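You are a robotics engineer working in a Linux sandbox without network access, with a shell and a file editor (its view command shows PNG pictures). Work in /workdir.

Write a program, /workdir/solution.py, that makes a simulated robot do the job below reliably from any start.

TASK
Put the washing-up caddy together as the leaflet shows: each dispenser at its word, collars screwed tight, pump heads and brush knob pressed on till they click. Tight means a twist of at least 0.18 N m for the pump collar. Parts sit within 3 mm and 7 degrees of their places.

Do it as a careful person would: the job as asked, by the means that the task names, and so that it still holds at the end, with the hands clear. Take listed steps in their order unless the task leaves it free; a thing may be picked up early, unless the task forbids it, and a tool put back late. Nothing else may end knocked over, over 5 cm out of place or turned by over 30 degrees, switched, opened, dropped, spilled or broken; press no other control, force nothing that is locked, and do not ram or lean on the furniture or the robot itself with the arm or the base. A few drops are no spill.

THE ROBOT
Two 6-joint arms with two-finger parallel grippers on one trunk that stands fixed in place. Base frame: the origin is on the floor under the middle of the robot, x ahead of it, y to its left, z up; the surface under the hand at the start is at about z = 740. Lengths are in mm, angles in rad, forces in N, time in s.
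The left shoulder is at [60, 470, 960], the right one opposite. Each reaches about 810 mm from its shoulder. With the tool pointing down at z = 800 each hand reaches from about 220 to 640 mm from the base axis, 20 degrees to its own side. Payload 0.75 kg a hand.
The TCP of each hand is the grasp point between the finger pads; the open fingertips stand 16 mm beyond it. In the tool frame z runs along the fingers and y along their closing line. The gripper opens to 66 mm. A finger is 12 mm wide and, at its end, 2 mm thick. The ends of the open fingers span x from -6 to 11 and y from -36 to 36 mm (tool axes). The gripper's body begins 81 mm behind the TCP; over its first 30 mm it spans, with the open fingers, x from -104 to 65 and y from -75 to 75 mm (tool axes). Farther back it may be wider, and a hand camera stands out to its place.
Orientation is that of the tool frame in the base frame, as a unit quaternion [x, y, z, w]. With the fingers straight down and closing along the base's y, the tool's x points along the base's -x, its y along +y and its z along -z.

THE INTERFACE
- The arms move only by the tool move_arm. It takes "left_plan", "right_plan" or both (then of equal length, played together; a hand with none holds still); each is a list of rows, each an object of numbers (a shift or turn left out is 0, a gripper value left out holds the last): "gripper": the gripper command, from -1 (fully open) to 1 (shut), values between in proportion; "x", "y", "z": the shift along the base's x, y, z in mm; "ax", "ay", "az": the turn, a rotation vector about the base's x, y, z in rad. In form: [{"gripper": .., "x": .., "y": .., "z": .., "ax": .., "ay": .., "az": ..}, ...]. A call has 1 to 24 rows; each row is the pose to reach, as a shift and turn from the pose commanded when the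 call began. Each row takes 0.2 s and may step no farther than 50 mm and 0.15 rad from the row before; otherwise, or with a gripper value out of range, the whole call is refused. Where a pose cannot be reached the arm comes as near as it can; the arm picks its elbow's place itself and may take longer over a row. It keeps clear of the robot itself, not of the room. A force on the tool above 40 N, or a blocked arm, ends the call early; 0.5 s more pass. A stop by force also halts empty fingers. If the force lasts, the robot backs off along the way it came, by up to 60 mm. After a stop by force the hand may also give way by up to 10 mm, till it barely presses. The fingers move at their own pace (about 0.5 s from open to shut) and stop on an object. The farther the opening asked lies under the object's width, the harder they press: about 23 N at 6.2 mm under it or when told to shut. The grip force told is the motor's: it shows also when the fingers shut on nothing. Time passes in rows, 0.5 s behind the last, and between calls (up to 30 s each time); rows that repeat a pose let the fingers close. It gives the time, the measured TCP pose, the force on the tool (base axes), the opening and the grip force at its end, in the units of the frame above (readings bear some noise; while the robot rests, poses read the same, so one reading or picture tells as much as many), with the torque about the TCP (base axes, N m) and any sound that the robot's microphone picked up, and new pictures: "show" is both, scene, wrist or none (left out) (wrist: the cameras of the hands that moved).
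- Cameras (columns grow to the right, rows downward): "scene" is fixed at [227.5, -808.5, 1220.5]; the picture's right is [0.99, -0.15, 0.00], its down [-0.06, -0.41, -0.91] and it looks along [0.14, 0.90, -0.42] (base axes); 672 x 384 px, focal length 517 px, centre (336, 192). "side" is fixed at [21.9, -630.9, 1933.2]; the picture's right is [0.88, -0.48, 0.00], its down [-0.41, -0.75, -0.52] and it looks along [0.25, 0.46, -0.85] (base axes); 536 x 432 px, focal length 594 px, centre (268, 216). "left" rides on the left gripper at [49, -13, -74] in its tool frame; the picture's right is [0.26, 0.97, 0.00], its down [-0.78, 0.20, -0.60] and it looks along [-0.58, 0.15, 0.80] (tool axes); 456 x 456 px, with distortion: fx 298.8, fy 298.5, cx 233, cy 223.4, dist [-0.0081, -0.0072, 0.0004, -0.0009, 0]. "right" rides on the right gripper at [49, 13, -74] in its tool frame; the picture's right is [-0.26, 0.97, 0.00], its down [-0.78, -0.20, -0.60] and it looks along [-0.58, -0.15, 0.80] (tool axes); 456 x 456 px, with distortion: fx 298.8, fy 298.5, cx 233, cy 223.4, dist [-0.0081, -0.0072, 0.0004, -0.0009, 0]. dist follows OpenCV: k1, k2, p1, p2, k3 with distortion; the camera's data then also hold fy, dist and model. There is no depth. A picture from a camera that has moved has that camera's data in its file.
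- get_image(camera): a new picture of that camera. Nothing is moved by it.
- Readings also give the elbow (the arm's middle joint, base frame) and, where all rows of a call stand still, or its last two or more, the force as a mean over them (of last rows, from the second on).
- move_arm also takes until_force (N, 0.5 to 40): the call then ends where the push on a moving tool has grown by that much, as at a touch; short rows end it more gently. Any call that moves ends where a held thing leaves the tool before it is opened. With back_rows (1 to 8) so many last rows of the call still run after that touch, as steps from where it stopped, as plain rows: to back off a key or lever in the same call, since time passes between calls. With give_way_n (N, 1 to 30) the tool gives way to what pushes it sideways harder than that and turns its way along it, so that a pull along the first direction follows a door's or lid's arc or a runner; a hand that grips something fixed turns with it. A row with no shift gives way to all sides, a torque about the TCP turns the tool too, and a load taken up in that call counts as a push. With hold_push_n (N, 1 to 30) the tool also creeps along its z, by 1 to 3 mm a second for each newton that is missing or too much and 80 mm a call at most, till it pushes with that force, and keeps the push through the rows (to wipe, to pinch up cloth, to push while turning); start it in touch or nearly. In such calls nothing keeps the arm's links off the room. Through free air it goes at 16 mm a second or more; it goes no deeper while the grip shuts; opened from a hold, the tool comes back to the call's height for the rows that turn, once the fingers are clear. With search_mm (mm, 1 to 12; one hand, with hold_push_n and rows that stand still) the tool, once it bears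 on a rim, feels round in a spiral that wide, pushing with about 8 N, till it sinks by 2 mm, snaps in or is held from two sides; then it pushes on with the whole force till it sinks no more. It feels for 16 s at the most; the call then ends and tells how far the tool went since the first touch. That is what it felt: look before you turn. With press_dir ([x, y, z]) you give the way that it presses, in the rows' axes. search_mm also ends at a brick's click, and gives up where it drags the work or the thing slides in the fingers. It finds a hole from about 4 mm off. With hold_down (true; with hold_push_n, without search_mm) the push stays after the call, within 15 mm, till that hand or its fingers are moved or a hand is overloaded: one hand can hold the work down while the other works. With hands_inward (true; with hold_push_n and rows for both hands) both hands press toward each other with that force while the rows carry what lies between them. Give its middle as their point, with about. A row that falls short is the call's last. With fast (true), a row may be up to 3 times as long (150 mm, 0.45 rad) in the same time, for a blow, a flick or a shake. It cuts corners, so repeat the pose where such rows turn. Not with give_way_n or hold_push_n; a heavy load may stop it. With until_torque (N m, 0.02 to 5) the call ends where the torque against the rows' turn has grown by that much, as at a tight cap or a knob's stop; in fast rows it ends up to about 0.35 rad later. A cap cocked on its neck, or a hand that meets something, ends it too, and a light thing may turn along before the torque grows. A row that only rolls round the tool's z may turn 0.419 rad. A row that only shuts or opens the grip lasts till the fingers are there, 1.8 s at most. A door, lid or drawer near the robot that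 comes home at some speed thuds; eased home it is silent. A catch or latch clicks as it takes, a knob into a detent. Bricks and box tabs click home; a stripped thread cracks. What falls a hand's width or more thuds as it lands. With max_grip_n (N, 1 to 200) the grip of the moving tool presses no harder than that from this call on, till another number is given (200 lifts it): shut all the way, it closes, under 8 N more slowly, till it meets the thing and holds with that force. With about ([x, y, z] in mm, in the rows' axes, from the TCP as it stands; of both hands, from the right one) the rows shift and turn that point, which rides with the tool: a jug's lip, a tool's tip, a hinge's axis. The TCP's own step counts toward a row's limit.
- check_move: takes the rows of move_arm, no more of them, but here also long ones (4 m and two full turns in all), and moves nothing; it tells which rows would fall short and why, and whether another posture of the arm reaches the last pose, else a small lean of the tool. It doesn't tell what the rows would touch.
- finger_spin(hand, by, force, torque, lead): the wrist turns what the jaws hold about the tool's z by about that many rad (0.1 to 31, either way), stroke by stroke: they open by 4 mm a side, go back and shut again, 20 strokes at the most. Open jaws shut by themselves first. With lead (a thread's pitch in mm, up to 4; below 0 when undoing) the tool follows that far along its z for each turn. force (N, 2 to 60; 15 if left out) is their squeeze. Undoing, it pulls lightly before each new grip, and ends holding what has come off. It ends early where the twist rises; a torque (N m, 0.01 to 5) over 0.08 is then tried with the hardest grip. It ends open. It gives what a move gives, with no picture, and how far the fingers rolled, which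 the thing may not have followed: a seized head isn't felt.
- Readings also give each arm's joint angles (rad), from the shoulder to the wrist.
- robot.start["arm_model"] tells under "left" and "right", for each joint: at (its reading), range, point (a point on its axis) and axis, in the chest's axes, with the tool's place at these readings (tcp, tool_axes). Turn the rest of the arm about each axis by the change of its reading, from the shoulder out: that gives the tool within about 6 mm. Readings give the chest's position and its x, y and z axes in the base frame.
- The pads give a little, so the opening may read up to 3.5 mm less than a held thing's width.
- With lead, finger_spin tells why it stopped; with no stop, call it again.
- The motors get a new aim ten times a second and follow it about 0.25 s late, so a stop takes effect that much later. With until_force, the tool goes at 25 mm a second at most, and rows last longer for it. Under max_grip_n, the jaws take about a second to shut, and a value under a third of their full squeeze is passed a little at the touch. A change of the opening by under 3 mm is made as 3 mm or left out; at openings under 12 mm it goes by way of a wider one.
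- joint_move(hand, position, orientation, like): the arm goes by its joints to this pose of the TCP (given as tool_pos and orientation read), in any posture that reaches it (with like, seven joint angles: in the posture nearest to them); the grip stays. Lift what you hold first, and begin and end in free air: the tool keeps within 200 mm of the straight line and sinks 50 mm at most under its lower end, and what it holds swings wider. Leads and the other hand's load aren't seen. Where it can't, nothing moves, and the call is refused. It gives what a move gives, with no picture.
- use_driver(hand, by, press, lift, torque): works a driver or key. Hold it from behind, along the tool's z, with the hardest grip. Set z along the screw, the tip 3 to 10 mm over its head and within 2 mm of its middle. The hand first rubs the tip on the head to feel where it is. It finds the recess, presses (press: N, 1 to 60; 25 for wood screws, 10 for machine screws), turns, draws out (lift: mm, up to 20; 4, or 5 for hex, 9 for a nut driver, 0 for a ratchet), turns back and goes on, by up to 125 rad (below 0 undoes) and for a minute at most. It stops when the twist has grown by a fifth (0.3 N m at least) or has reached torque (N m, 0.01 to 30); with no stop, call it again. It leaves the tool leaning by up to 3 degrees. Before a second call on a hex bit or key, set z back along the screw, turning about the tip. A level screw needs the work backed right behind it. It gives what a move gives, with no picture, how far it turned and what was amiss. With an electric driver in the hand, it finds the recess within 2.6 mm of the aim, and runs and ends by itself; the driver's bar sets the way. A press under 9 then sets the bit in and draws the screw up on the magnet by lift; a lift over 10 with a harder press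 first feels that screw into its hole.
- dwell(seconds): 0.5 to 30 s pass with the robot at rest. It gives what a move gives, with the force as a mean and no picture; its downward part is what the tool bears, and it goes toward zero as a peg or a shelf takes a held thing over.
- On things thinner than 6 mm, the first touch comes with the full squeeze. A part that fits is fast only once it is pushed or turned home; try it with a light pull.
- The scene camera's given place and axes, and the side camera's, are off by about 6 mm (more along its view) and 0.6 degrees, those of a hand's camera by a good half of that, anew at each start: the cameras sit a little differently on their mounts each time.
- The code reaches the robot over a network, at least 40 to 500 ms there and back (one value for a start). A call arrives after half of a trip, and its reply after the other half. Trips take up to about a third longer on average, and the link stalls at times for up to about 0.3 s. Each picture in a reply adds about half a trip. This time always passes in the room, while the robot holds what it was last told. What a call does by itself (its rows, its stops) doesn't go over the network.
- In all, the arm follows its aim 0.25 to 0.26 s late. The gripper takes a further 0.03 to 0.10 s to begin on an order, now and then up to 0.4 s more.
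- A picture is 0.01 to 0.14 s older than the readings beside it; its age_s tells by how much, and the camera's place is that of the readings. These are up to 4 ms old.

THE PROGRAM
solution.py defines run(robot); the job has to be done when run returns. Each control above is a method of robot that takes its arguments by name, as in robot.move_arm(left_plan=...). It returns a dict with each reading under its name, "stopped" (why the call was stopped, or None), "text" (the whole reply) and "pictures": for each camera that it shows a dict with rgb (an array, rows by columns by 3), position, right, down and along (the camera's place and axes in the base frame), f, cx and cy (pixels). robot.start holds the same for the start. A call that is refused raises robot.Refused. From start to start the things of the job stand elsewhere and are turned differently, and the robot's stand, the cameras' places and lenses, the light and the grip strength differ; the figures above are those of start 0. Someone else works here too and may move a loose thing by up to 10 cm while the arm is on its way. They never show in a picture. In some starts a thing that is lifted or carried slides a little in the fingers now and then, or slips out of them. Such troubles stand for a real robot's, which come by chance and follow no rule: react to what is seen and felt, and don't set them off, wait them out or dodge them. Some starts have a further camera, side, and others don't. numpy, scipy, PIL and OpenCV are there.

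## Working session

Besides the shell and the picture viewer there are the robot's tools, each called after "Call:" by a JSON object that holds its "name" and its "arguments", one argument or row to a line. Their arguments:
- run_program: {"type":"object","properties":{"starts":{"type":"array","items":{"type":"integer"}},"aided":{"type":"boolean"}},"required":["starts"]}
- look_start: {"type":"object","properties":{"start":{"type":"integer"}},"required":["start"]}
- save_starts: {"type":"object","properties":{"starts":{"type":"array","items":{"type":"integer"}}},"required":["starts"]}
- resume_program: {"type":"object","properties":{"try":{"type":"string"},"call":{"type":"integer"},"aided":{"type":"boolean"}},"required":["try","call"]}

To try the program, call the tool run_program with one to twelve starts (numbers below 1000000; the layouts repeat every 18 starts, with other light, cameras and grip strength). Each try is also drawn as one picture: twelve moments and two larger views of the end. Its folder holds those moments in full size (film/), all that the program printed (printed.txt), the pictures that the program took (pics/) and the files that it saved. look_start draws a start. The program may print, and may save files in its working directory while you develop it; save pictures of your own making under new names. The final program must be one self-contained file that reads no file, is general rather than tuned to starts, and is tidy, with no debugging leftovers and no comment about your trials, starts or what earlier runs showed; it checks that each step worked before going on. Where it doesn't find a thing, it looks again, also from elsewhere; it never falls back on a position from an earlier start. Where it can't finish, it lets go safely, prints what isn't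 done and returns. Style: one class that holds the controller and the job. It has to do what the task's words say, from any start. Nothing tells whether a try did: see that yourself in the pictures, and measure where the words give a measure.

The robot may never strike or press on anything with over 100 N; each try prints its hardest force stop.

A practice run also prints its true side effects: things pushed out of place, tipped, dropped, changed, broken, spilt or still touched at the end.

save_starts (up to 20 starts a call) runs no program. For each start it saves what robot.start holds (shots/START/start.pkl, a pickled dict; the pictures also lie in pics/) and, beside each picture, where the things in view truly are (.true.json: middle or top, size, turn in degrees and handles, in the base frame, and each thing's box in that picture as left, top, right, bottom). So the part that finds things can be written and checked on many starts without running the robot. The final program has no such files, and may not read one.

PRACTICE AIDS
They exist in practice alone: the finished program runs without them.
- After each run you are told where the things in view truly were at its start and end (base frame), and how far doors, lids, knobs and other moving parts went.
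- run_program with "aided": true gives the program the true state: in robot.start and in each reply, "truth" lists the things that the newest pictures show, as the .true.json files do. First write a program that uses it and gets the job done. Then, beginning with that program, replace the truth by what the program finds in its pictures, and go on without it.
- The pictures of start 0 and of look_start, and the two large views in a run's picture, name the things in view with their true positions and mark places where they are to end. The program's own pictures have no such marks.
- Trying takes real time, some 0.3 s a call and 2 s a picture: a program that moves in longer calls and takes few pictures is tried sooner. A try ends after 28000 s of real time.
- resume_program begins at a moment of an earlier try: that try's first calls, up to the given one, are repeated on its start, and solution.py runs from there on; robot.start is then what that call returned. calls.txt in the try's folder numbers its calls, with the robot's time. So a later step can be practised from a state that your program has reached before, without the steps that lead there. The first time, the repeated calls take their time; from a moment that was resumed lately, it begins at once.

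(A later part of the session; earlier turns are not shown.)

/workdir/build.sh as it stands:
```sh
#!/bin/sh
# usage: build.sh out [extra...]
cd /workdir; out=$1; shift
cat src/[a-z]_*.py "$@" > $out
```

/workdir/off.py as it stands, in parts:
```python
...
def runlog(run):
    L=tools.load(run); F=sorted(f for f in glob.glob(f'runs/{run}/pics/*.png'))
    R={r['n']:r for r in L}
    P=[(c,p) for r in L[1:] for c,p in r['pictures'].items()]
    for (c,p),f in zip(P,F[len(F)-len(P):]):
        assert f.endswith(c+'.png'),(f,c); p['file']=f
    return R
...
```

```bash
cd /workdir && sed -n 60,135p runs/032_start38/log.txt | cut -c1-170; sed -n 548,572p runs/032_start38/log.txt | cut -c1-170
```

```text
  see base [0.83] [232] [-0.23  0.06 -0.07 -0.    0.03  0.05]
  see DISH dispenser [0.72] [157] [ 0.3   0.69 -0.39  0.56 -0.18  0.23]
  in place? DISH dispenser [ 0.36  0.35 -0.03  0.8  -0.29  0.08]
== DISH dispenser call 63 t=141.9 cpu=56
plan HANDS dispenser left 0.1 tilt 5 slant [-0.  0.  0.] spot None relay False
 snap 66 left
  see HANDS dispenser [0.69] [150] [ 0.29 -0.32 -0.28  0.04  0.08 -0.08]
 snap 68 left
  see HANDS dispenser [0.69] [172] [-0.46  0.06 -0.28  0.03  0.29 -0.05]
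  grasp miss [ 1.52 -0.8  -1.02 -0.08 -0.11 -0.15]
  width 22.3 24 32.7
  !! 71 move_arm stopped in row 5 (left hand): the held thing left the tool; the commanded pose is now the measured one []
MISHAP stopped in row 5 (left hand): the held thing left the tool; the commanded pose is now the measured one
 snap 75 left
 snap 78 left
 snap 80 left
 snap 82 left
 snap 84 left
  trials HANDS dispenser [(0.66, 226, 89), (0.66, 224, 89), (0.66, 224, 89), (0.56, 182, 89), (0.55, 181, 89)] [416.35 306.58 765.72]
 snap 87 left
 snap 89 left
 snap 92 left
 snap 94 left
 snap 96 left
  trials HANDS dispenser [(0.67, 244, 90), (0.67, 244, 90), (0.66, 241, 89), (0.59, 197, 90), (0.59, 197, 90)] [416.04 306.79 765.93]
HANDS dispenser 0.67
plan HANDS dispenser left 2.3 tilt 60 slant [0. 0. 0.] spot None relay False
 snap 98 left
  see HANDS dispenser [0.77] [90] [ 0.93 -0.54  0.88 -0.06  0.05  0.23]
  !! 99 move_arm stopped in row 5 (left hand): the force on the tool passed its limit at 49 N (the readings are from after the stop); the commanded pose is now the measur
MISHAP stopped in row 5 (left hand): the force on the tool passed its limit at 49 N (the readings are from after the stop); the commanded pose is now the measured one
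plan HANDS dispenser left 2.3 tilt 60 slant [0. 0. 0.] spot None relay False
 snap 102 left
  see HANDS dispenser [0.74] [89] [0.57 0.05 0.2  0.05 0.08 0.18]
  !! 103 move_arm stopped in row 4 (left hand): the force on the tool passed its limit at 53 N (the readings are from after the stop); the commanded pose is now the measu
MISHAP stopped in row 4 (left hand): the force on the tool passed its limit at 53 N (the readings are from after the stop); the commanded pose is now the measured one
plan HANDS dispenser left 2.3 tilt 60 slant [0. 0. 0.] spot None relay False
 snap 106 left
  see HANDS dispenser [0.78] [86] [0.51 0.08 0.16 0.22 0.02 0.08]
  !! 107 move_arm stopped in row 4 (left hand): the force on the tool passed its limit at 50 N (the readings are from after the stop); the commanded pose is now the measu
MISHAP stopped in row 4 (left hand): the force on the tool passed its limit at 50 N (the readings are from after the stop); the commanded pose is now the measured one
plan HANDS dispenser left 2.5 tilt 65 slant [ 0. -0.  0.] spot None relay False
 snap 110 left
  see HANDS dispenser [0.76] [89] [ 0.29  0.22 -0.26  0.05  0.04  0.11]
 snap 112 left
  see HANDS dispenser [0.79] [91] [ 0.09 -0.45 -0.07 -0.01  0.12 -0.08]
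  grasp miss [-2.25  2.09  2.81 -0.65  0.09  0.13]
  width 22.1 24 32.5
 snap 118 left
  see HANDS dispenser [0.58 0.58 0.59] [114] [ 0.47 -1.5  -1.09 -0.77 -0.31 -0.25]
  easiest 2.094521014134597
 snap 122 left
  see HANDS dispenser [0.59 0.66] [115] [-0.99 -1.05  0.46 -0.77  0.66 -0.17]
 snap 124 left
  see HANDS dispenser [0.62] [115] [-0.3   0.02 -0.01  0.05  0.17 -0.33]
  off [-2.42 -2.87 -3.57 -0.18  1.18 -0.16]
 snap 126 left
  see HANDS dispenser [0.67] [116] [ 0.02 -0.09 -0.03 -0.09  0.01  0.08]
  off [-1.84  0.8  -0.51  0.24  0.56  0.22]
  entered 0 [-0.49  0.11 -5.23 -0.54  0.25  0.74]
  seated [ 0.49  1.45  0.18 -0.   -0.09  0.35]
 snap 132 left
  see HANDS dispenser [0.68] [114] [-0.16 -0.17  0.01 -0.15  0.    0.09]
  see base [0.44 0.41] [10] [-0.16  0.41 -0.51 -0.33  0.21 -0.3 ]
  seen [ 0.43  0.93  0.27 -0.18 -0.09  0.43]
 snap 135 left
  see base [0.45 0.58 0.47] [46] [ 0.47 -0.56 -0.72  0.14 -0.04  0.33]
  see HANDS dispenser [0.71] [119] [-2.41  0.63  0.57  0.07  0.18 -0.89]
  in place? HANDS dispenser [-1.68 -0.36  0.9   0.22  0.14 -0.38]
== HANDS dispenser call 135 t=312.3 cpu=118
plan first pump left 4.3 tilt 60 slant [ 0. -0. -0.] spot None relay False
 snap 138 left
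  see pump block [0.77] [40] [ 0.34 -0.1  -0.2  -0.07  0.04  0.05]
 snap 140 left
  see pump block [0.77] [129, 28] [-1.18 -0.86 -0.54  0.05  0.21 -0.09]
  see first pump [0.82] [137] [-0.3  -0.38  0.06  0.25 -0.16  0.1 ]
  see base [0.83] [440, 21] [ 0.1  -0.06 -0.09  0.01  0.05 -0.05]
  seen [-1.81 -0.84  0.46 -0.15  1.11 -0.  ]
 snap 476 left
  see base [0.74] [455, 21] [-0.16 -0.03 -0.06  0.01  0.    0.04]
  see grid [0.79] [379] [ 0.43  0.26 -0.01  0.34 -0.32  0.  ]
  in place? grid [-1.39 -0.58  0.44  0.17  0.81 -0.  ]
== grid call 476 t=950.7 cpu=161
plan pumice left 4.1 tilt -30 slant [-0.  0.  0.] spot None relay False
 snap 480 left
  see pumice [0.72] [87] [ 0.49  0.36 -0.81 -0.1   0.21 -0.04]
 snap 482 left
  see pumice [0.79] [114] [ 0.24 -0.42  0.04 -0.01  0.01 -0.09]
  grasp miss [-0.2  -1.43  0.62  0.38  0.04  0.23]
  width 24.1 25 33.1
 snap 486 left
  see pumice [0.58 0.77] [123] [-0.38 -2.5  -6.27 -2.72  0.52 -1.21]
  easiest 3.0227900088299924
  !! 487 move_arm stopped in row 8 (left hand): the held thing left the tool; the commanded pose is now the measured one []
MISHAP stopped in row 8 (left hand): the held thing left the tool; the commanded pose is now the measured one
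 snap 491 left
 snap 494 left
 snap 497 left
 snap 499 left
 snap 501 left
  trials pumice [(0.23, 6, 90), (0.21, 4, 90), (0.21, 3, 90), (0.17, -3, 0), (0.18, -3, 90)] [245.78  63.72 775.  ]
```

```bash
cd /workdir && cat show.py; cat tr.py; python - <<'E'
from off import *
R=runlog('032_start38')
for n in range(97,114):
    r=R[n]; print(n,r['left_tool_pos'],Rotation.from_quat(r['left_orientation']).as_matrix()[:,2],Rotation.from_quat(r['left_orientation']).as_matrix()[:,0],r['left_force'],r['left_elbow'],r['left_joint angles'],bool(r['stopped']))
E
```

```text
# usage: show.py RUN n1[:focus,focus] n2 ...   raw crop and overlay (state as it was after the look)
from off import *
run=sys.argv[1]; R=runlog(run); ims=[]; opts=dict(a.split('=') for a in sys.argv[2:] if '=' in a)
k=float(opts.get('k',2)); x0,y0,x1,y1=eval(opts.get('box','90,60,370,340')); raw=int(opts.get('raw',0))
for a in sys.argv[2:]:
    if '=' in a: continue
    n,_,f=a.partition(':'); J,v=state(run,int(n),R); print(n)
    try: redo(J,v,*[x for x in f.split(',') if x])
    except Mishap as e: print(e)
    sl=np.s_[int(y0*k):int(y1*k),int(x0*k):int(x1*k)]
    if raw: ims.append(cv2.resize(v.rgb,None,fx=k,fy=k,interpolation=cv2.INTER_CUBIC)[sl])
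    if raw<2: ims.append(overlay(J,v,k)[sl])
tools.mont(ims,int(opts.get('cols',3)),'v/a.png'); print('ok')
# usage: tr.py RUN name [from to]: changes of a thing's true pose
import tools,sys
run,name=sys.argv[1:3]; a,b=map(int,sys.argv[3:5]) if sys.argv[3:] else (0,9999); seen=set()
for r in tools.load(run):
    if a<=r['n']<=b and r['pictures']:
        for t in r.get('truth') or []:
            k=(t['name'],*t['centre'],t['yaw'],t['tilt'])
            if name in t['name'] and k not in seen: seen.add(k); print(r['n'],k)
97 [438.7, 393.2, 841.1] [-0.13 -0.49 -0.86] [-0.21 -0.84  0.51] [-5.9, -0.7, 19.5] [237.1, 479.1, 1208.9] [-0.052, 0.422, 0.0, 1.859, 0.571, 1.108, 0.944] False
98 [438.9, 393.1, 841.1] [-0.13 -0.49 -0.86] [-0.21 -0.84  0.5 ] [-5.9, -1.0, 18.8] [237.1, 479.1, 1208.9] [-0.052, 0.422, 0.0, 1.859, 0.571, 1.107, 0.944] False
99 [448.5, 388.0, 838.5] [-0.07 -0.48 -0.87] [-0.18 -0.85  0.49] [-2.9, -1.7, 2.4] [237.0, 477.2, 1210.0] [-0.037, 0.421, 0.0, 1.868, 0.593, 1.042, 0.983] True
100 [447.6, 388.7, 876.5] [-0.08 -0.48 -0.87] [-0.19 -0.85  0.49] [0.6, -0.2, -5.5] [217.1, 476.0, 1222.0] [-0.037, 0.344, 0.0, 1.836, 0.559, 1.136, 1.04] False
101 [440.6, 393.8, 842.1] [-0.13 -0.5  -0.86] [-0.22 -0.83  0.51] [-5.9, -1.3, 24.1] [237.8, 480.0, 1209.0] [-0.056, 0.426, 0.0, 1.852, 0.576, 1.114, 0.93] False
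102 [440.8, 393.8, 841.9] [-0.12 -0.5  -0.86] [-0.22 -0.83  0.51] [-6.1, -1.4, 23.5] [237.8, 480.0, 1209.0] [-0.056, 0.426, 0.0, 1.854, 0.576, 1.112, 0.932] False
103 [447.1, 389.2, 839.5] [-0.08 -0.49 -0.87] [-0.19 -0.85  0.49] [-1.8, -1.0, 2.3] [237.1, 477.1, 1209.0] [-0.042, 0.422, 0.0, 1.862, 0.588, 1.058, 0.965] True
104 [446.1, 390.5, 878.0] [-0.09 -0.49 -0.87] [-0.2  -0.84  0.49] [0.6, -0.7, -6.2] [218.0, 476.9, 1222.1] [-0.044, 0.347, 0.0, 1.827, 0.553, 1.161, 1.021] False
105 [439.3, 395.6, 841.6] [-0.13 -0.5  -0.86] [-0.22 -0.83  0.51] [-6.5, -0.7, 23.3] [238.0, 481.0, 1209.0] [-0.061, 0.424, 0.0, 1.855, 0.572, 1.115, 0.932] False
106 [439.3, 395.5, 841.4] [-0.13 -0.49 -0.86] [-0.22 -0.83  0.51] [-6.3, -1.1, 23.1] [238.0, 481.0, 1209.0] [-0.059, 0.424, 0.0, 1.855, 0.572, 1.114, 0.932] False
107 [446.1, 391.9, 839.8] [-0.09 -0.49 -0.87] [-0.2  -0.85  0.49] [-2.5, 0.6, 2.5] [237.1, 478.9, 1209.1] [-0.049, 0.421, 0.0, 1.862, 0.585, 1.066, 0.951] True
108 [446.2, 392.5, 876.6] [-0.09 -0.49 -0.87] [-0.21 -0.84  0.49] [0.2, 0.2, -5.6] [218.1, 478.2, 1221.9] [-0.049, 0.349, 0.0, 1.831, 0.553, 1.155, 1.014] False
109 [434.1, 389.8, 835.0] [-0.14 -0.42 -0.9 ] [-0.23 -0.87  0.44] [1.1, 0.0, 3.6] [235.9, 471.8, 1210.1] [-0.009, 0.417, 0.0, 1.868, 0.497, 1.075, 1.004] False
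110 [433.8, 389.4, 834.2] [-0.14 -0.42 -0.9 ] [-0.23 -0.87  0.44] [1.2, 0.3, 3.1] [235.9, 471.8, 1210.1] [-0.009, 0.417, 0.0, 1.869, 0.499, 1.073, 1.002] False
111 [435.5, 371.2, 810.8] [-0.11 -0.42 -0.9 ] [-0.21 -0.88  0.43] [-3.4, -1.3, 23.3] [245.8, 462.9, 1203.1] [0.04, 0.459, 0.0, 1.895, 0.536, 0.969, 1.026] False
112 [434.6, 370.4, 809.6] [-0.12 -0.42 -0.9 ] [-0.21 -0.88  0.43] [-4.8, -1.5, 22.7] [247.0, 462.1, 1202.0] [0.04, 0.461, 0.0, 1.897, 0.538, 0.967, 1.026] False
113 [426.4, 372.7, 794.1] [-0.15 -0.43 -0.89] [-0.23 -0.86  0.45] [-2.1, -0.2, 2.4] [256.0, 464.0, 1194.9] [0.03, 0.499, 0.0, 1.909, 0.557, 0.965, 0.956] False
```

View /workdir/runs/032_start38/film.png

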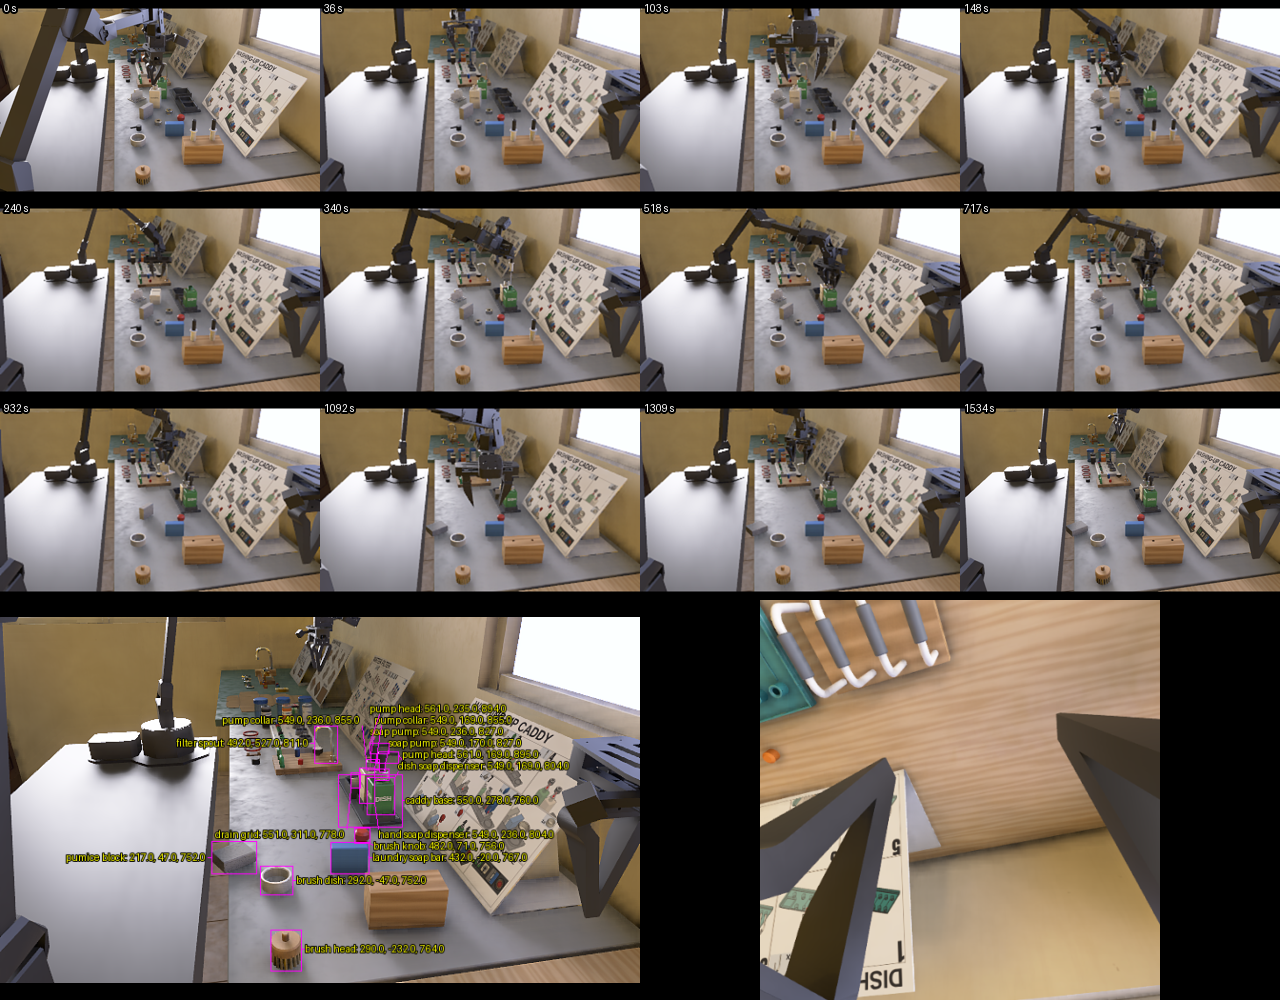

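```bash
cd /workdir && awk '/^== grid/{f=1} f' runs/032_start43/log.txt | grep -v "see base\| snap" | cut -c1-150 | sed -n '1,75p'; python tr.py 032_start43 pumice | head -30; python tr.py 032_start43 grid | tail; python tr.py 032_start43 laundry
```

```text
== grid call 449 t=800.4 cpu=94
plan pumice left 3.8 tilt -30 slant [-0.  0.  0.] spot None relay False
  see pumice [0.81] [92] [-1.11  0.26 -0.74  0.05  0.02 -0.32]
  see pumice [0.8] [120] [-0.16 -0.27  0.   -0.03 -0.02  0.05]
  grasp miss [-0.6  -0.63 -1.56  0.19 -0.18  0.22]
  width 24.0 25 30.1
  see pumice [0.82] [121] [ 0.07  1.91 -1.32  1.65 -0.08 -0.23]
  easiest 2.294373803174439
  see pumice [0.7] [122] [-0.11 -1.04  1.28 -1.29  0.01  0.06]
  see pumice [0.78] [122] [-0.02 -0.49  0.53 -0.62  0.01  0.03]
  off [ 0.12  1.31 -0.68 -0.57  0.21 -0.04]
  entered 0 [-1.23 -0.81 -0.13 -0.99 -0.34 -1.09]
  entered 0 [-1.42 -1.   -0.09 -1.06 -0.34 -1.11]
  entered 0 [  3.06   3.55 -13.43   0.22  -1.43  -0.84]
  see pumice [0.76] [122] [ 0.04  0.03  0.25 -0.01  0.03 -0.06]
  off [ 0.08 -0.28 -0.06 -0.03 -0.16 -0.17]
  entered 0 [ 0.15  0.38 -4.38  0.28 -0.48 -0.37]
  see pumice [0.72] [123] [ 0.11  0.18  0.21 -0.07  0.05  0.04]
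  off [-0.64  1.2  -0.46  0.25 -0.2  -0.35]
  entered 0 [ 0.41  0.1  -4.66 -0.05 -0.47 -0.49]
  see pumice [0.83] [123] [ 0.03 -0.41  0.04 -0.09  0.05  0.2 ]
  centred [ 0.27 -0.38  0.41 -0.19 -0.49 -0.36]
  see pumice [0.84] [124] [-0.09 -0.71 -0.06 -0.54 -0.25 -0.31]
  in place? pumice [-0.37 -0.32  0.34 -0.32  0.26 -0.67]
== pumice call 486 t=870.2 cpu=98
plan soap right 2.6 tilt 5 slant [0. 0. 0.] spot None relay False
  see soap [0.88] [88] [ 0.17  1.57 -0.09  0.   -0.06  0.49]
  see soap [0.88] [109] [ 0.28  0.24 -0.01 -0.   -0.09 -0.02]
  grasp miss [-0.22  0.56 -1.68  0.04 -0.11 -0.35]
  width 24.2 25 30.0
  see soap [0.88] [109] [ 0.27 -0.06 -0.22  0.03  0.02 -0.99]
  easiest 1.6350763932560506
  see soap [0.76] [109] [-0.05 -0.11  0.   -0.12 -0.09  0.01]
  see soap [0.71] [109] [-0.13 -0.05 -0.   -0.14  0.1   0.02]
  off [ 1.43 -0.06  0.56 -0.14 -0.12 -0.64]
  entered 0 [ 1.26 -2.1  -6.74 -1.02 -0.56 -0.69]
  see soap [0.81] [108] [-0.04 -0.19  0.1  -0.25  0.   -0.05]
  off [-0.62 -0.62  0.02 -0.3  -0.08 -0.  ]
  entered 0 [ 0.28  0.42 -5.11 -0.28 -0.48 -0.13]
  see soap [0.84] [93] [ 0.03 -0.15  0.07 -0.1  -0.03 -0.01]
  off [ 0.06 -0.75 -0.59 -0.44 -0.16 -0.11]
  entered 0 [-0.49 -0.18 -4.79 -0.25  0.02 -0.32]
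  see soap [0.83] [89] [ 0.01 -0.09  0.12  0.12 -0.03  0.01]
  centred [-0.41 -0.35  0.18 -0.21 -0.02 -0.36]
  see soap [0.83] [93] [-0.13 -0.35  0.11 -0.12 -0.19  0.14]
  in place? soap [-0.54 -0.7   0.32 -0.31 -0.19 -0.22]
== soap call 521 t=929.5 cpu=102
plan dish right 1.3 tilt 0 slant [0. 0. 0.] spot None relay False
  see dish [0.88] [149] [ 0.42  0.42  0.19  0.13 -0.13  0.  ]
  see dish [0.84] [191] [ 0.06  0.07  0.06  0.14 -0.14  0.  ]
  grasp miss [-2.31 -0.16 -1.57  0.07 -0.41 -0.19]
  width 55.0 56 29.3
  see dish [0.8] [223] [ 0.14  0.29 -0.06  0.36 -0.28  0.07]
  easiest 1.0784294386871471
  see dish [0.81] [224] [-0.03 -0.01  0.05 -0.02  0.05  0.01]
  see dish [0.8] [224] [-0.   -0.03 -0.01 -0.01  0.04  0.07]
  off [-0.8  -0.13  1.54 -0.19  0.05 -0.04]
  entered 0 [-0.54  0.2  -3.41 -0.14 -0.13 -0.01]
  seated [ 0.8   0.66  0.31 -0.1  -0.14  0.04]
  see dish [0.79] [206] [-0.02 -0.02  0.02  0.01  0.05  0.12]
  seen [ 0.75  0.3   0.57 -0.16 -0.11  0.11]
  see dish [0.83] [178] [ 0.25 -0.01  0.21  0.12  0.08 -0.02]
  in place? dish [-0.39  0.49  0.78  0.29 -0.01  0.09]
== dish call 543 t=961.8 cpu=104
plan brush right 1.2 tilt 0 slant [0. 0. 0.] spot None relay False
  see brush [0.71] [204] [ 0.96  0.4   0.86  0.05 -0.08  0.01]
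  see brush [0.74] [261] [-0.01  0.3   0.13  0.07 -0.08  0.02]
  grasp miss [ 0.38  0.44 -1.11  0.03  0.01  0.28]
  width 42.0 44 30.6
  see brush [0.74] [327] [ 0.02  0.12 -0.23 -0.03 -0.03 -0.04]
  easiest 0.7450844732056345
  see brush [0.75] [329] [-0.06 -0.12  0.15 -0.14 -0.01  0.26]
  see dish [0.89] [69] [-0.48  0.39  0.11 -0.05 -0.08  0.01]
  see brush [0.77] [330] [-0.    0.01  0.22  0.06 -0.09  0.02]
  see dish [0.87] [76] [-0.14  0.16  0.15  0.13  0.02  0.  ]
0 ('pumice block', 566.0, 123.0, 767.0, 179.0, 0)
460 ('pumice block', 566.0, 125.0, 787.0, 179.0, 1)
464 ('pumice block', 466.0, -15.0, 866.0, -91.0, 2)
466 ('pumice block', 464.0, -15.0, 837.0, -92.0, 1)
473 ('pumice block', 466.0, -15.0, 813.0, -92.0, 0)
478 ('pumice block', 465.0, -16.0, 792.0, -92.0, 1)
483 ('pumice block', 466.0, -15.0, 783.0, -92.0, 0)
513 ('pumice block', 466.0, -14.0, 783.0, -92.0, 0)
614 ('pumice block', 468.0, -13.0, 807.0, -92.0, 1)
617 ('pumice block', 467.0, -14.0, 856.0, -92.0, 2)
619 ('pumice block', 466.0, -15.0, 839.0, -92.0, 3)
625 ('pumice block', 466.0, -15.0, 816.0, -92.0, 2)
627 ('pumice block', 466.0, -15.0, 815.0, -92.0, 2)
633 ('pumice block', 466.0, -14.0, 795.0, -92.0, 2)
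638 ('pumice block', 465.0, -16.0, 784.0, -91.0, 1)
641 ('pumice block', 465.0, -16.0, 783.0, -91.0, 0)
671 ('pumice block', 465.0, -16.0, 783.0, -92.0, 0)
685 ('pumice block', 466.0, -16.0, 783.0, -93.0, 0)
705 ('pumice block', 465.0, -17.0, 783.0, -91.0, 0)
712 ('pumice block', 465.0, -17.0, 783.0, -90.0, 0)
720 ('pumice block', 465.0, -17.0, 783.0, -89.0, 0)
729 ('pumice block', 465.0, -17.0, 783.0, -88.0, 0)
737 ('pumice block', 465.0, -16.0, 783.0, -87.0, 0)
742 ('pumice block', 465.0, -16.0, 783.0, -86.0, 0)
782 ('pumice block', 466.0, -16.0, 783.0, -86.0, 0)
815 ('pumice block', 467.0, -16.0, 783.0, -86.0, 0)
907 ('pumice block', 468.0, -16.0, 783.0, -86.0, 0)
433 ('drain grid', 316.0, 43.0, 789.0, 45.0, 1)
436 ('drain grid', 464.0, -35.0, 836.0, 88.0, 1)
438 ('drain grid', 466.0, -34.0, 816.0, 88.0, 0)
440 ('drain grid', 466.0, -34.0, 815.0, 88.0, 0)
446 ('drain grid', 466.0, -34.0, 778.0, 88.0, 0)
473 ('drain grid', 466.0, -35.0, 778.0, 88.0, 0)
478 ('drain grid', 466.0, -35.0, 778.0, 89.0, 0)
513 ('drain grid', 466.0, -33.0, 778.0, 89.0, 0)
614 ('drain grid', 466.0, -33.0, 778.0, 88.0, 0)
669 ('drain grid', 466.0, -34.0, 778.0, 89.0, 0)
0 ('laundry soap bar', 419.0, -285.0, 767.0, 26.0, 0)
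497 ('laundry soap bar', 418.0, -284.0, 793.0, 25.0, 0)
500 ('laundry soap bar', 464.0, -52.0, 868.0, -91.0, 0)
502 ('laundry soap bar', 464.0, -54.0, 839.0, -92.0, 0)
508 ('laundry soap bar', 464.0, -52.0, 813.0, -91.0, 0)
513 ('laundry soap bar', 464.0, -53.0, 792.0, -91.0, 0)
518 ('laundry soap bar', 464.0, -52.0, 783.0, -92.0, 0)
666 ('laundry soap bar', 463.0, -54.0, 802.0, -91.0, 3)
669 ('laundry soap bar', 461.0, -13.0, 853.0, -90.0, 15)
671 ('laundry soap bar', 464.0, -16.0, 838.0, -91.0, 4)
677 ('laundry soap bar', 466.0, -16.0, 837.0, -92.0, 0)
685 ('laundry soap bar', 466.0, -15.0, 837.0, -92.0, 1)
690 ('laundry soap bar', 465.0, -15.0, 837.0, -92.0, 0)
698 ('laundry soap bar', 464.0, -16.0, 837.0, -92.0, 1)
705 ('laundry soap bar', 464.0, -15.0, 837.0, -92.0, 0)
712 ('laundry soap bar', 464.0, -16.0, 837.0, -92.0, 0)
720 ('laundry soap bar', 464.0, -14.0, 837.0, -92.0, 0)
729 ('laundry soap bar', 465.0, -15.0, 865.0, -92.0, 1)
731 ('laundry soap bar', 466.0, -16.0, 840.0, -92.0, 1)
737 ('laundry soap bar', 466.0, -14.0, 837.0, -91.0, 0)
742 ('laundry soap bar', 466.0, -15.0, 837.0, -91.0, 0)
758 ('laundry soap bar', 465.0, -15.0, 837.0, -91.0, 0)
766 ('laundry soap bar', 465.0, -16.0, 838.0, -92.0, 1)
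774 ('laundry soap bar', 465.0, -16.0, 837.0, -91.0, 1)
782 ('laundry soap bar', 466.0, -15.0, 838.0, -92.0, 0)
789 ('laundry soap bar', 465.0, -15.0, 867.0, -92.0, 0)
791 ('laundry soap bar', 466.0, -16.0, 840.0, -92.0, 0)
799 ('laundry soap bar', 467.0, -15.0, 837.0, -92.0, 0)
807 ('laundry soap bar', 466.0, -15.0, 837.0, -91.0, 1)
822 ('laundry soap bar', 464.0, -15.0, 837.0, -91.0, 0)
830 ('laundry soap bar', 466.0, -15.0, 837.0, -92.0, 0)
837 ('laundry soap bar', 466.0, -15.0, 838.0, -91.0, 1)
845 ('laundry soap bar', 466.0, -14.0, 838.0, -91.0, 0)
852 ('laundry soap bar', 465.0, -16.0, 864.0, -92.0, 0)
869 ('laundry soap bar', 466.0, -16.0, 837.0, -91.0, 0)
901 ('laundry soap bar', 466.0, -17.0, 839.0, -91.0, 1)
907 ('laundry soap bar', 466.0, -16.0, 838.0, -91.0, 1)
918 ('laundry soap bar', 363.0, -196.0, 797.0, 44.0, 9)
925 ('laundry soap bar', 363.0, -197.0, 767.0, 44.0, 0)
```

```bash
cd /workdir && awk '/^== knob/{f=1} f' runs/032_start43/log.txt | cut -c1-190 | sed -n '1,100p' | grep -v "see \(first\|second\|DISH\|HANDS\)"; awk '/^== knob/{f=1} f' runs/032_start43/log.txt | cut -c1-190 | grep "in place\|^plan\|^inspect" | head -60
```

```text
== knob call 591 t=1029.8 cpu=109
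 snap 595 left
 snap 597 left
 snap 599 left
 snap 601 left
 snap 603 left
  see base [0.55 0.57 0.58] [202, 65, 62, 61, 57, 45, 45, 34, 29, 24, 24, 16, 11] [ 0.4   0.89 -0.17  0.13  0.03  0.1 ]
  see grid [0.71] [15] [ 0.02  0.13 -0.   -0.19  0.02 -0.01]
  see pumice [0.51 0.67] [25] [ 0.57  1.03  0.35 -0.69  0.08  1.49]
  see soap [0.77] [29] [ 0.07  0.37  0.   -0.05  0.04 -0.06]
  see dish [0.56 0.53 0.59] [45, 45, 11] [-0.01  0.53 -0.1  -0.27 -0.02  0.02]
  see brush [0.58 0.48 0.29] [45, 45] [ 0.01  0.51 -0.05 -0.18 -0.02  0.01]
  see knob [0.68] [45] [-0.   -0.   -0.08  0.12  0.1   0.  ]
  see base [0.58 0.54 0.54] [202, 64, 64, 57, 53, 48, 44, 45, 35, 33, 24, 15, 12] [-0.31 -0.04 -0.29 -0.    0.03 -0.06]
  see grid [0.81] [15] [-0.08  0.02 -0.02 -0.04 -0.09 -0.01]
  see pumice [0.43 0.57 0.62] [26] [-0.5  -0.56 -0.67  2.64 -0.08 -0.74]
  see soap [0.74] [35] [-0.01 -0.05 -0.04  0.05 -0.01  0.11]
  see dish [0.61] [45, 44, 12] [-0.06  0.05 -0.01  0.1  -0.1   0.  ]
  see brush [0.59 0.59 0.6 ] [45, 44] [-0.01  0.14  0.01  0.03 -0.04  0.  ]
  see knob [0.7] [45] [ 0.01  0.04 -0.    0.07 -0.02  0.  ]
  see base [0.59 0.58 0.58] [190, 53, 45, 46, 43, 42, 36, 31, 24, 23, 23, 11, 11] [-0.6   0.4  -0.23  0.    0.02  0.03]
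  see grid [0.75] [14] [-0.14  0.14 -0.02 -0.04 -0.12 -0.42]
  see pumice [0.59 0.59 0.6 ] [21] [ 0.91 -0.14 -0.91 -0.28 -0.39  0.64]
  see soap [0.82] [24] [-0.07  0.05 -0.05 -0.06 -0.02 -0.08]
  see dish [0.66] [37, 23] [-0.03  0.05  0.   -0.06 -0.09  0.  ]
  see brush [0.64] [37, 23] [ 0.01  0.04  0.01 -0.05 -0.06  0.  ]
  see knob [0.71] [37] [ 0.03 -0.    0.   -0.02 -0.04 -0.  ]
  see base [0.56 0.57 0.59] [229, 72, 64, 58, 39, 37, 32, 26, 25, 26] [-0.49  0.39  0.13 -0.04 -0.    0.05]
  see grid [0.73] [26] [-0.03 -0.04 -0.01  0.01 -0.05  0.17]
  see pumice [0.35 0.38 0.48] [55] [11.52  3.11  4.22  1.62 -0.7  -2.99]
  see soap [0.73] [27] [-0.14 -0.15 -0.11 -0.06 -0.11  0.64]
  see dish [0.7] [25, 24] [-0.04  0.01  0.    0.04 -0.08 -0.  ]
  see brush [0.7] [25, 24] [-0.04  0.08  0.01  0.01 -0.07  0.  ]
  see knob [0.72] [24] [ 0.05 -0.01  0.02 -0.04 -0.06 -0.  ]
  see base [0.43 0.46 0.46] [306, 61, 59, 55, 56, 41, 40, 38, 37, 31, 30, 17, 11, 10] [ 0.48  0.42 -0.16  0.   -0.   -0.06]
  see grid [0.39 0.52 0.61] [15] [ 0.33 -4.22  1.23 -0.33  0.34  0.33]
  see pumice [0.17 0.54 0.64] [39] [-8.34 -6.28  0.89 -2.28 -1.51 -0.74]
  see soap [0.75] [57] [ 0.31 -0.2   0.02  0.05  0.24 -0.39]
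  see dish [0.67] [59, 36, 31] [ 0.6   0.03  0.04 -0.02  0.36  0.  ]
  see brush [0.72] [60, 31] [ 0.09  0.07  0.04 -0.03  0.25  0.  ]
  see knob [0.76] [31] [-0.08  0.02  0.01 -0.01 -0.    0.  ]
inspect {'DISH dispenser': [True, True, True, True, True], 'HANDS dispenser': [True, True, True, True, True], 'first pump': [True, True, True, None, True], 'second pump': [True, True, True, 
  in place? DISH dispenser [-0.29 -0.01 -0.03 -0.51 -0.06  0.44]
  in place? HANDS dispenser [-0.41 -0.41  0.28 -0.51  0.07  0.3 ]
  in place? first pump [ 0.14  0.37  0.08 -0.1   0.14  0.  ]
  in place? second pump [ 0.17  0.36 -0.18 -0.04  0.22  0.  ]
  in place? first collar [ 0.04 -0.14 -0.19  0.44 -0.03 -0.  ]
  in place? second collar [-0.03 -0.13 -0.18  0.35 -0.26  0.  ]
  in place? first head [-0.24 -0.19  0.56 -0.63  0.91 -0.44]
  in place? second head [-0.12 -0.17  0.21 -0.6   0.71 -1.26]
  in place? grid [ 0.02 -4.04  1.35 -0.68  0.    0.5 ]
  in place? pumice [ 3.51 -2.53  4.02  1.06 -2.66 -3.19]
  in place? soap [ 0.18 -0.46 -0.16 -0.08  0.44  0.05]
  in place? dish [ 0.72  0.44  0.1  -0.15  0.09  0.  ]
  in place? brush [ 0.05  0.77 -0.08 -0.08  0.    0.  ]
  in place? knob [ 0.45  0.57 -0.37  0.28 -0.18  0.  ]
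  in place? pumice [ 3.51 -2.53  4.02  1.06 -2.66 -3.19]
plan pumice right 5.2 tilt -30 slant [-0.  0.  0.] spot None relay False
 snap 608 right
  see base [0.73] [279, 97, 91, 95, 51, 48, 47, 39, 37, 17, 13] [ 0.35 -1.28 -0.02 -0.11  0.11  0.06]
  see pumice [0.74] [72] [-0.59  1.51 -0.65 -0.24 -1.53  2.21]
 snap 610 right
  see base [0.8] [292, 102, 80, 60, 59, 49, 49, 52] [-0.04 -0.27 -0.08  0.01  0.03 -0.03]
inspect {'DISH dispenser': [True, True, True, True, True], 'HANDS dispenser': [True, True, True, True, True], 'first pump': [True, True, True, None, True], 'second pump': [True, True, True, 
  in place? DISH dispenser [-0.29 -0.01 -0.03 -0.51 -0.06  0.44]
  in place? HANDS dispenser [-0.41 -0.41  0.28 -0.51  0.07  0.3 ]
  in place? first pump [ 0.14  0.37  0.08 -0.1   0.14  0.  ]
  in place? second pump [ 0.17  0.36 -0.18 -0.04  0.22  0.  ]
  in place? first collar [ 0.04 -0.14 -0.19  0.44 -0.03 -0.  ]
  in place? second collar [-0.03 -0.13 -0.18  0.35 -0.26  0.  ]
  in place? first head [-0.24 -0.19  0.56 -0.63  0.91 -0.44]
  in place? second head [-0.12 -0.17  0.21 -0.6   0.71 -1.26]
  in place? grid [ 0.02 -4.04  1.35 -0.68  0.    0.5 ]
  in place? pumice [ 3.51 -2.53  4.02  1.06 -2.66 -3.19]
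  in place? soap [ 0.18 -0.46 -0.16 -0.08  0.44  0.05]
  in place? dish [ 0.72  0.44  0.1  -0.15  0.09  0.  ]
  in place? brush [ 0.05  0.77 -0.08 -0.08  0.    0.  ]
  in place? knob [ 0.45  0.57 -0.37  0.28 -0.18  0.  ]
  in place? pumice [ 3.51 -2.53  4.02  1.06 -2.66 -3.19]
plan pumice right 5.2 tilt -30 slant [-0.  0.  0.] spot None relay False
  in place? pumice [ 1.05 -0.53 -0.36  0.13 -0.39  0.24]
inspect {'DISH dispenser': [True, True, True, True, True], 'HANDS dispenser': [True, True, True, True, True], 'first pump': [True, True, True, None, True], 'second pump': [True, True, True, 
  in place? DISH dispenser [-0.1  -0.06 -0.23 -0.47 -0.21  0.8 ]
  in place? HANDS dispenser [-0.56 -0.17  0.19 -0.49 -0.13  0.55]
  in place? first pump [0.06 0.24 0.1  0.01 0.08 0.  ]
  in place? second pump [ 0.1   0.37 -0.22  0.    0.15  0.  ]
  in place? first collar [-0.11 -0.17 -0.12  0.41 -0.07 -0.  ]
  in place? second collar [-0.05 -0.15 -0.18  0.17 -0.15  0.  ]
  in place? first head [-0.23 -0.22  0.64 -0.65  1.02 -0.45]
  in place? second head [-0.09 -0.14  0.2  -0.6   0.77 -1.25]
  in place? grid [-0.08  0.12  0.05 -0.47  0.09 -0.18]
  in place? pumice [29.25 -8.85  8.85 -0.2   9.61 -0.57]
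  in place? soap [ 0.38 -0.61 -0.21 -0.31 -0.13  0.28]
  in place? dish [ 0.39  0.25  0.11 -0.21 -0.18  0.  ]
  in place? brush [ 0.2   1.07 -0.16  0.28 -0.1  -0.  ]
  in place? knob [ 0.18  0.31 -0.21  0.15  0.09  0.  ]
  in place? pumice [29.25 -8.85  8.85 -0.2   9.61 -0.57]
plan pumice right 5.7 tilt -30 slant [-0.  0.  0.] spot None relay False
  in place? pumice [ 0.21  2.3   0.44 -0.45 -0.09  4.79]
inspect {'DISH dispenser': [True, True, True, True, True], 'HANDS dispenser': [True, True, True, True, True], 'first pump': [True, True, True, None, True], 'second pump': [True, True, True, 
  in place? DISH dispenser [-0.25 -0.03 -0.23 -0.4  -0.3   0.33]
  in place? HANDS dispenser [-0.66 -0.27  0.46 -0.58 -0.22  0.69]
  in place? first pump [ 0.07  0.2   0.04 -0.09 -0.2   0.  ]
  in place? second pump [ 0.09  0.4  -0.26  0.16  0.09 -0.  ]
  in place? first collar [-0.17 -0.27 -0.11  0.12 -0.09 -0.  ]
  in place? second collar [ 0.02 -0.24 -0.23 -0.06 -0.19 -0.  ]
  in place? first head [-0.19 -0.25  0.7  -0.63  0.92 -0.78]
  in place? second head [-0.08 -0.16  0.16 -0.52  0.79 -1.04]
  in place? grid [ 0.84  1.07  0.3   0.09  0.41 -0.35]
  in place? pumice [ 1.52  0.6   1.97 -0.92 -0.58  5.15]
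  in place? soap [ -1.24  -4.41 -18.13  -4.97  -1.73  -2.08]
  in place? dish [ 0.05  0.9   0.43 -0.15 -0.04 -0.  ]
  in place? brush [-0.05  0.83  0.14 -0.03 -0.2   0.  ]
  in place? knob [ 0.09  0.16 -0.03  0.11 -0.06  0.  ]
  in place? soap [ -1.24  -4.41 -18.13  -4.97  -1.73  -2.08]
  in place? soap [ -1.24  -4.41 -18.13  -4.97  -1.73  -2.08]
  in place? soap [ -1.24  -4.41 -18.13  -4.97  -1.73  -2.08]
  in place? soap [ -1.24  -4.41 -18.13  -4.97  -1.73  -2.08]
  in place? soap [ -1.24  -4.41 -18.13  -4.97  -1.73  -2.08]
  in place? soap [ -1.24  -4.41 -18.13  -4.97  -1.73  -2.08]
  in place? soap [ -1.24  -4.41 -18.13  -4.97  -1.73  -2.08]
  in place? soap [ -1.24  -4.41 -18.13  -4.97  -1.73  -2.08]
```

```bash
cd /workdir && sed -n 668,760p runs/032_start40/log.txt | grep -v "see base\| snap" | cut -c1-150 | head -50; echo; sed -n 604,760p runs/032_start47/log.txt | grep -v "see base\| snap" | cut -c1-170 | grep -v "^  see" 
```

```text
  off [-0.14  0.26  3.37 -0.19 -0.03 -0.12]
  see soap [0.72] [103] [ 0.03 -0.1   0.03 -0.07 -0.01  0.01]
  off [ 0.5  -0.79  0.96 -0.07 -0.26 -0.26]
  entered 0 [ 2.08 -0.15 -3.02 -0.16 -0.95 -0.25]
  see soap [0.73] [104] [ 0.04 -0.14  0.1  -0.07 -0.02 -0.07]
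  off [ 0.51  0.39  1.05 -0.13  0.09 -0.05]
  entered 0 [-0.42  1.34 -1.11 -0.06  0.16 -0.17]
  entered 0 [-0.71  1.05 -1.61 -0.02  0.18 -0.06]
  entered 0 [ 1.69 -1.72 -5.9  -0.47 -0.81  0.31]
  see soap [0.48 0.75] [99] [ 0.92 11.16  3.13  7.03 -0.38 -1.31]
  off [-0.34 11.59  8.66  7.53 -0.25 -1.46]
  see soap [0.48 0.79] [98] [ 0.5  10.23  4.97  8.3  -0.56 -0.37]
  off [-0.13 11.5   6.85  8.52 -0.34 -0.03]
  see soap [0.65] [100] [-0.15  1.23  1.24  1.25  0.13 -0.15]
  off [-0.    1.19  2.29  1.19  0.15 -0.22]
  entered 0 [-1.93 -5.12 -6.55  0.28 -0.44 -0.21]
  see soap [0.54 0.58 0.71] [105] [ 0.06 12.79 11.04 14.86  0.13 -0.3 ]
  centred [-1.87  7.47  9.53 15.19 -0.35 -0.45]
  see soap [0.65] [104] [ 0.23  1.07  0.56  1.32 -0.15 -0.05]
MISHAP the soap has slid too far in the fingers
  easiest 2.2820337516325826
  see soap [0.63] [105] [ 0.05  1.05  0.74  1.24 -0.07 -0.01]
  see soap [0.74] [105] [-0.07  1.37  0.86  1.65 -0.1   0.27]
  off [-0.14  3.32 -3.15  1.96  0.43  0.02]
  see soap [0.78] [106] [ 0.02  0.55  0.37  0.84 -0.05  0.06]
  off [ 0.66  0.34  1.56  0.58 -0.21  0.08]
  entered 0 [-0.96  0.36 -2.05  0.69  0.33  0.36]
  entered 0 [-0.65  1.49 -4.08  0.9   0.26  0.39]
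  see soap [0.8] [105] [ 0.01  0.25  0.11  0.36 -0.    0.04]
  off [-0.64  1.28  2.16  0.4   0.13 -0.11]
  entered 0 [ 0.04 -0.75 -2.19 -0.05  0.1   0.42]
  entered 0 [-0.97  1.33 -5.35  0.47  0.39  0.41]
  see soap [0.77] [105] [ 0.    0.   -0.02  0.05  0.01  0.04]
  off [-1.37 -0.01  3.62  0.14 -0.01 -0.27]
  see soap [0.8] [105] [0.02 0.08 0.05 0.14 0.   0.  ]
  off [ 0.25 -0.63  2.57  0.17 -0.06  0.06]
  see soap [0.78] [105] [ 0.02  0.05  0.01  0.06  0.02 -0.01]
  off [-1.57  0.19  0.53  0.19  0.32 -0.18]
  entered 0 [-1.22  0.07 -4.22  0.05  0.21 -0.08]
  see soap [0.79] [105] [ 0.04  0.01  0.02  0.07 -0.01 -0.02]
  centred [-1.08 -0.21  0.82  0.1   0.19 -0.1 ]
  see soap [0.93] [86] [-0.3  -0.67 -1.1   0.11  0.37 -0.3 ]
  in place? soap [ 0.78 -0.46 -0.26  0.    0.16 -0.4 ]
== soap call 667 t=1219.0 cpu=130
plan dish right 1.4 tilt 0 slant [-0.  0. -0.] spot None relay False
  see dish [0.87] [154] [ 0.42  0.75  0.1   0.11 -0.25  0.01]
  see dish [0.85] [201] [ 0.16  0.09  0.27  0.13 -0.24 -0.01]
  grasp miss [ 0.6  -0.01 -0.51 -0.09 -0.33 -0.05]
  width 54.2 56 25.9
  see dish [0.8] [236] [ 0.31  0.16 -0.31  0.02 -0.47 -0.03]

  grasp miss [ 0.09  0.44 -0.96 -0.1   0.53 -0.26]
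  width 24.2 25 29.1
  easiest 12.028195424008832
  !! 542 move_arm stopped in row 12 (right hand): the held thing left the tool; the commanded pose is now the measured one []
MISHAP stopped in row 12 (right hand): the held thing left the tool; the commanded pose is now the measured one
  trials soap [(0.63, 103, 90), (0.62, 101, 90), (0.61, 99, 91), (0.32, 34, 95), (0.28, 27, 89)] [ 575.69 -157.68  751.23]
  trials soap [(0.65, 140, 91), (0.59, 121, 87), (0.36, 57, 93), (0.31, 42, 90), (0.29, 35, 93)] [ 575.16 -158.18  751.49]
soap 0.65
plan soap right 12.2 tilt -42 slant [0. 0. 0.] spot None relay True
  grasp miss [-0.45  0.02 -0.79  0.07  0.01 -0.02]
  width 53.2 54 29.1
  meeting 9.4 (array([ 290.64,  -44.05, 1003.74]), array([-0.35,  0.71, -0.61]), array([-0.35, -0.71, -0.61])) [-0. -0. -1.]
  grasp miss [ 0.65  0.17 -1.28 -0.05 -0.19  0.41]
  width 24.2 25 28.4
  down [ 0.16 -1.55  3.11 -0.24 -0.18  0.36]
plan soap right 2.4 tilt 5 slant [0. 0. 0.] spot None relay False
  grasp miss [ 0.15  0.62 -2.13  0.05 -0.29  0.02]
  width 24.2 25 29.0
  easiest 1.4170761513635974
  off [ 0.22 -1.71  0.62 -0.1  -0.11 -0.09]
  entered 0 [ 0.06  0.76 -5.52  0.04 -0.27 -0.06]
  off [ 0.33 -1.33  0.61 -0.01  0.09 -0.07]
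  entered 0 [ 0.36 -0.26 -3.96 -0.01 -0.11 -0.01]
  off [ 0.45 -0.29 -0.33 -0.05  0.14 -0.29]
  entered 0 [ 0.57  0.42 -4.15 -0.12 -0.   -0.31]
  centred [ 0.47  0.04  0.67 -0.18 -0.02 -0.31]
  in place? soap [ 0.39 -0.34  0.12 -0.21 -0.06 -0.26]
== soap call 633 t=1337.5 cpu=189
plan dish right 1.3 tilt 0 slant [-0.  0. -0.] spot None relay False
  grasp miss [-3.22  0.51 -1.27 -0.34 -0.54 -0.17]
  width 54.2 56 29.5
  easiest 0.8421617886799478
  off [-0.07 -0.1   0.91 -0.09  0.11  0.13]
  entered 0 [-0.53 -0.1  -4.09  0.01  0.6   0.18]
  seated [ 0.96 -0.4   0.56  0.23 -0.01 -0.25]
  in place? dish [-0.08  0.7   0.98 -0.06  0.13 -0.1 ]
== dish call 655 t=1375.3 cpu=192
plan brush right 1.1 tilt 0 slant [0. 0. 0.] spot None relay False
  grasp miss [ 0.63  0.1  -0.8  -0.05 -0.05  0.29]
  width 42.0 44 28.6
  easiest 1.1116325227798456
  !! 666 move_arm stopped in row 11 (right hand): the held thing left the tool; the commanded pose is now the measured one []
MISHAP stopped in row 11 (right hand): the held thing left the tool; the commanded pose is now the measured one
  trials brush [(0.44, 186, 0), (0.44, 182, 0), (0.43, 182, 0), (0.44, 181, 0), (0.43, 177, 0)] [ 468.01 -212.57  798.64]
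brush 0.44
plan brush right 0.9 tilt 0 slant [-0.  0. -0.] spot None relay False
  grasp miss [-0.74 -1.08 -1.09  0.18 -0.16 -0.23]
  width 42.2 44 29.0
  easiest 0.9476149587011591
  off [-0.56  0.29  0.    0.18 -0.03 -0.45]
  entered 0 [-0.09 -0.83 -7.11 -0.41 -0.05 -0.41]
  seated [-0.01  1.51  0.19  0.14 -0.06  0.32]
```

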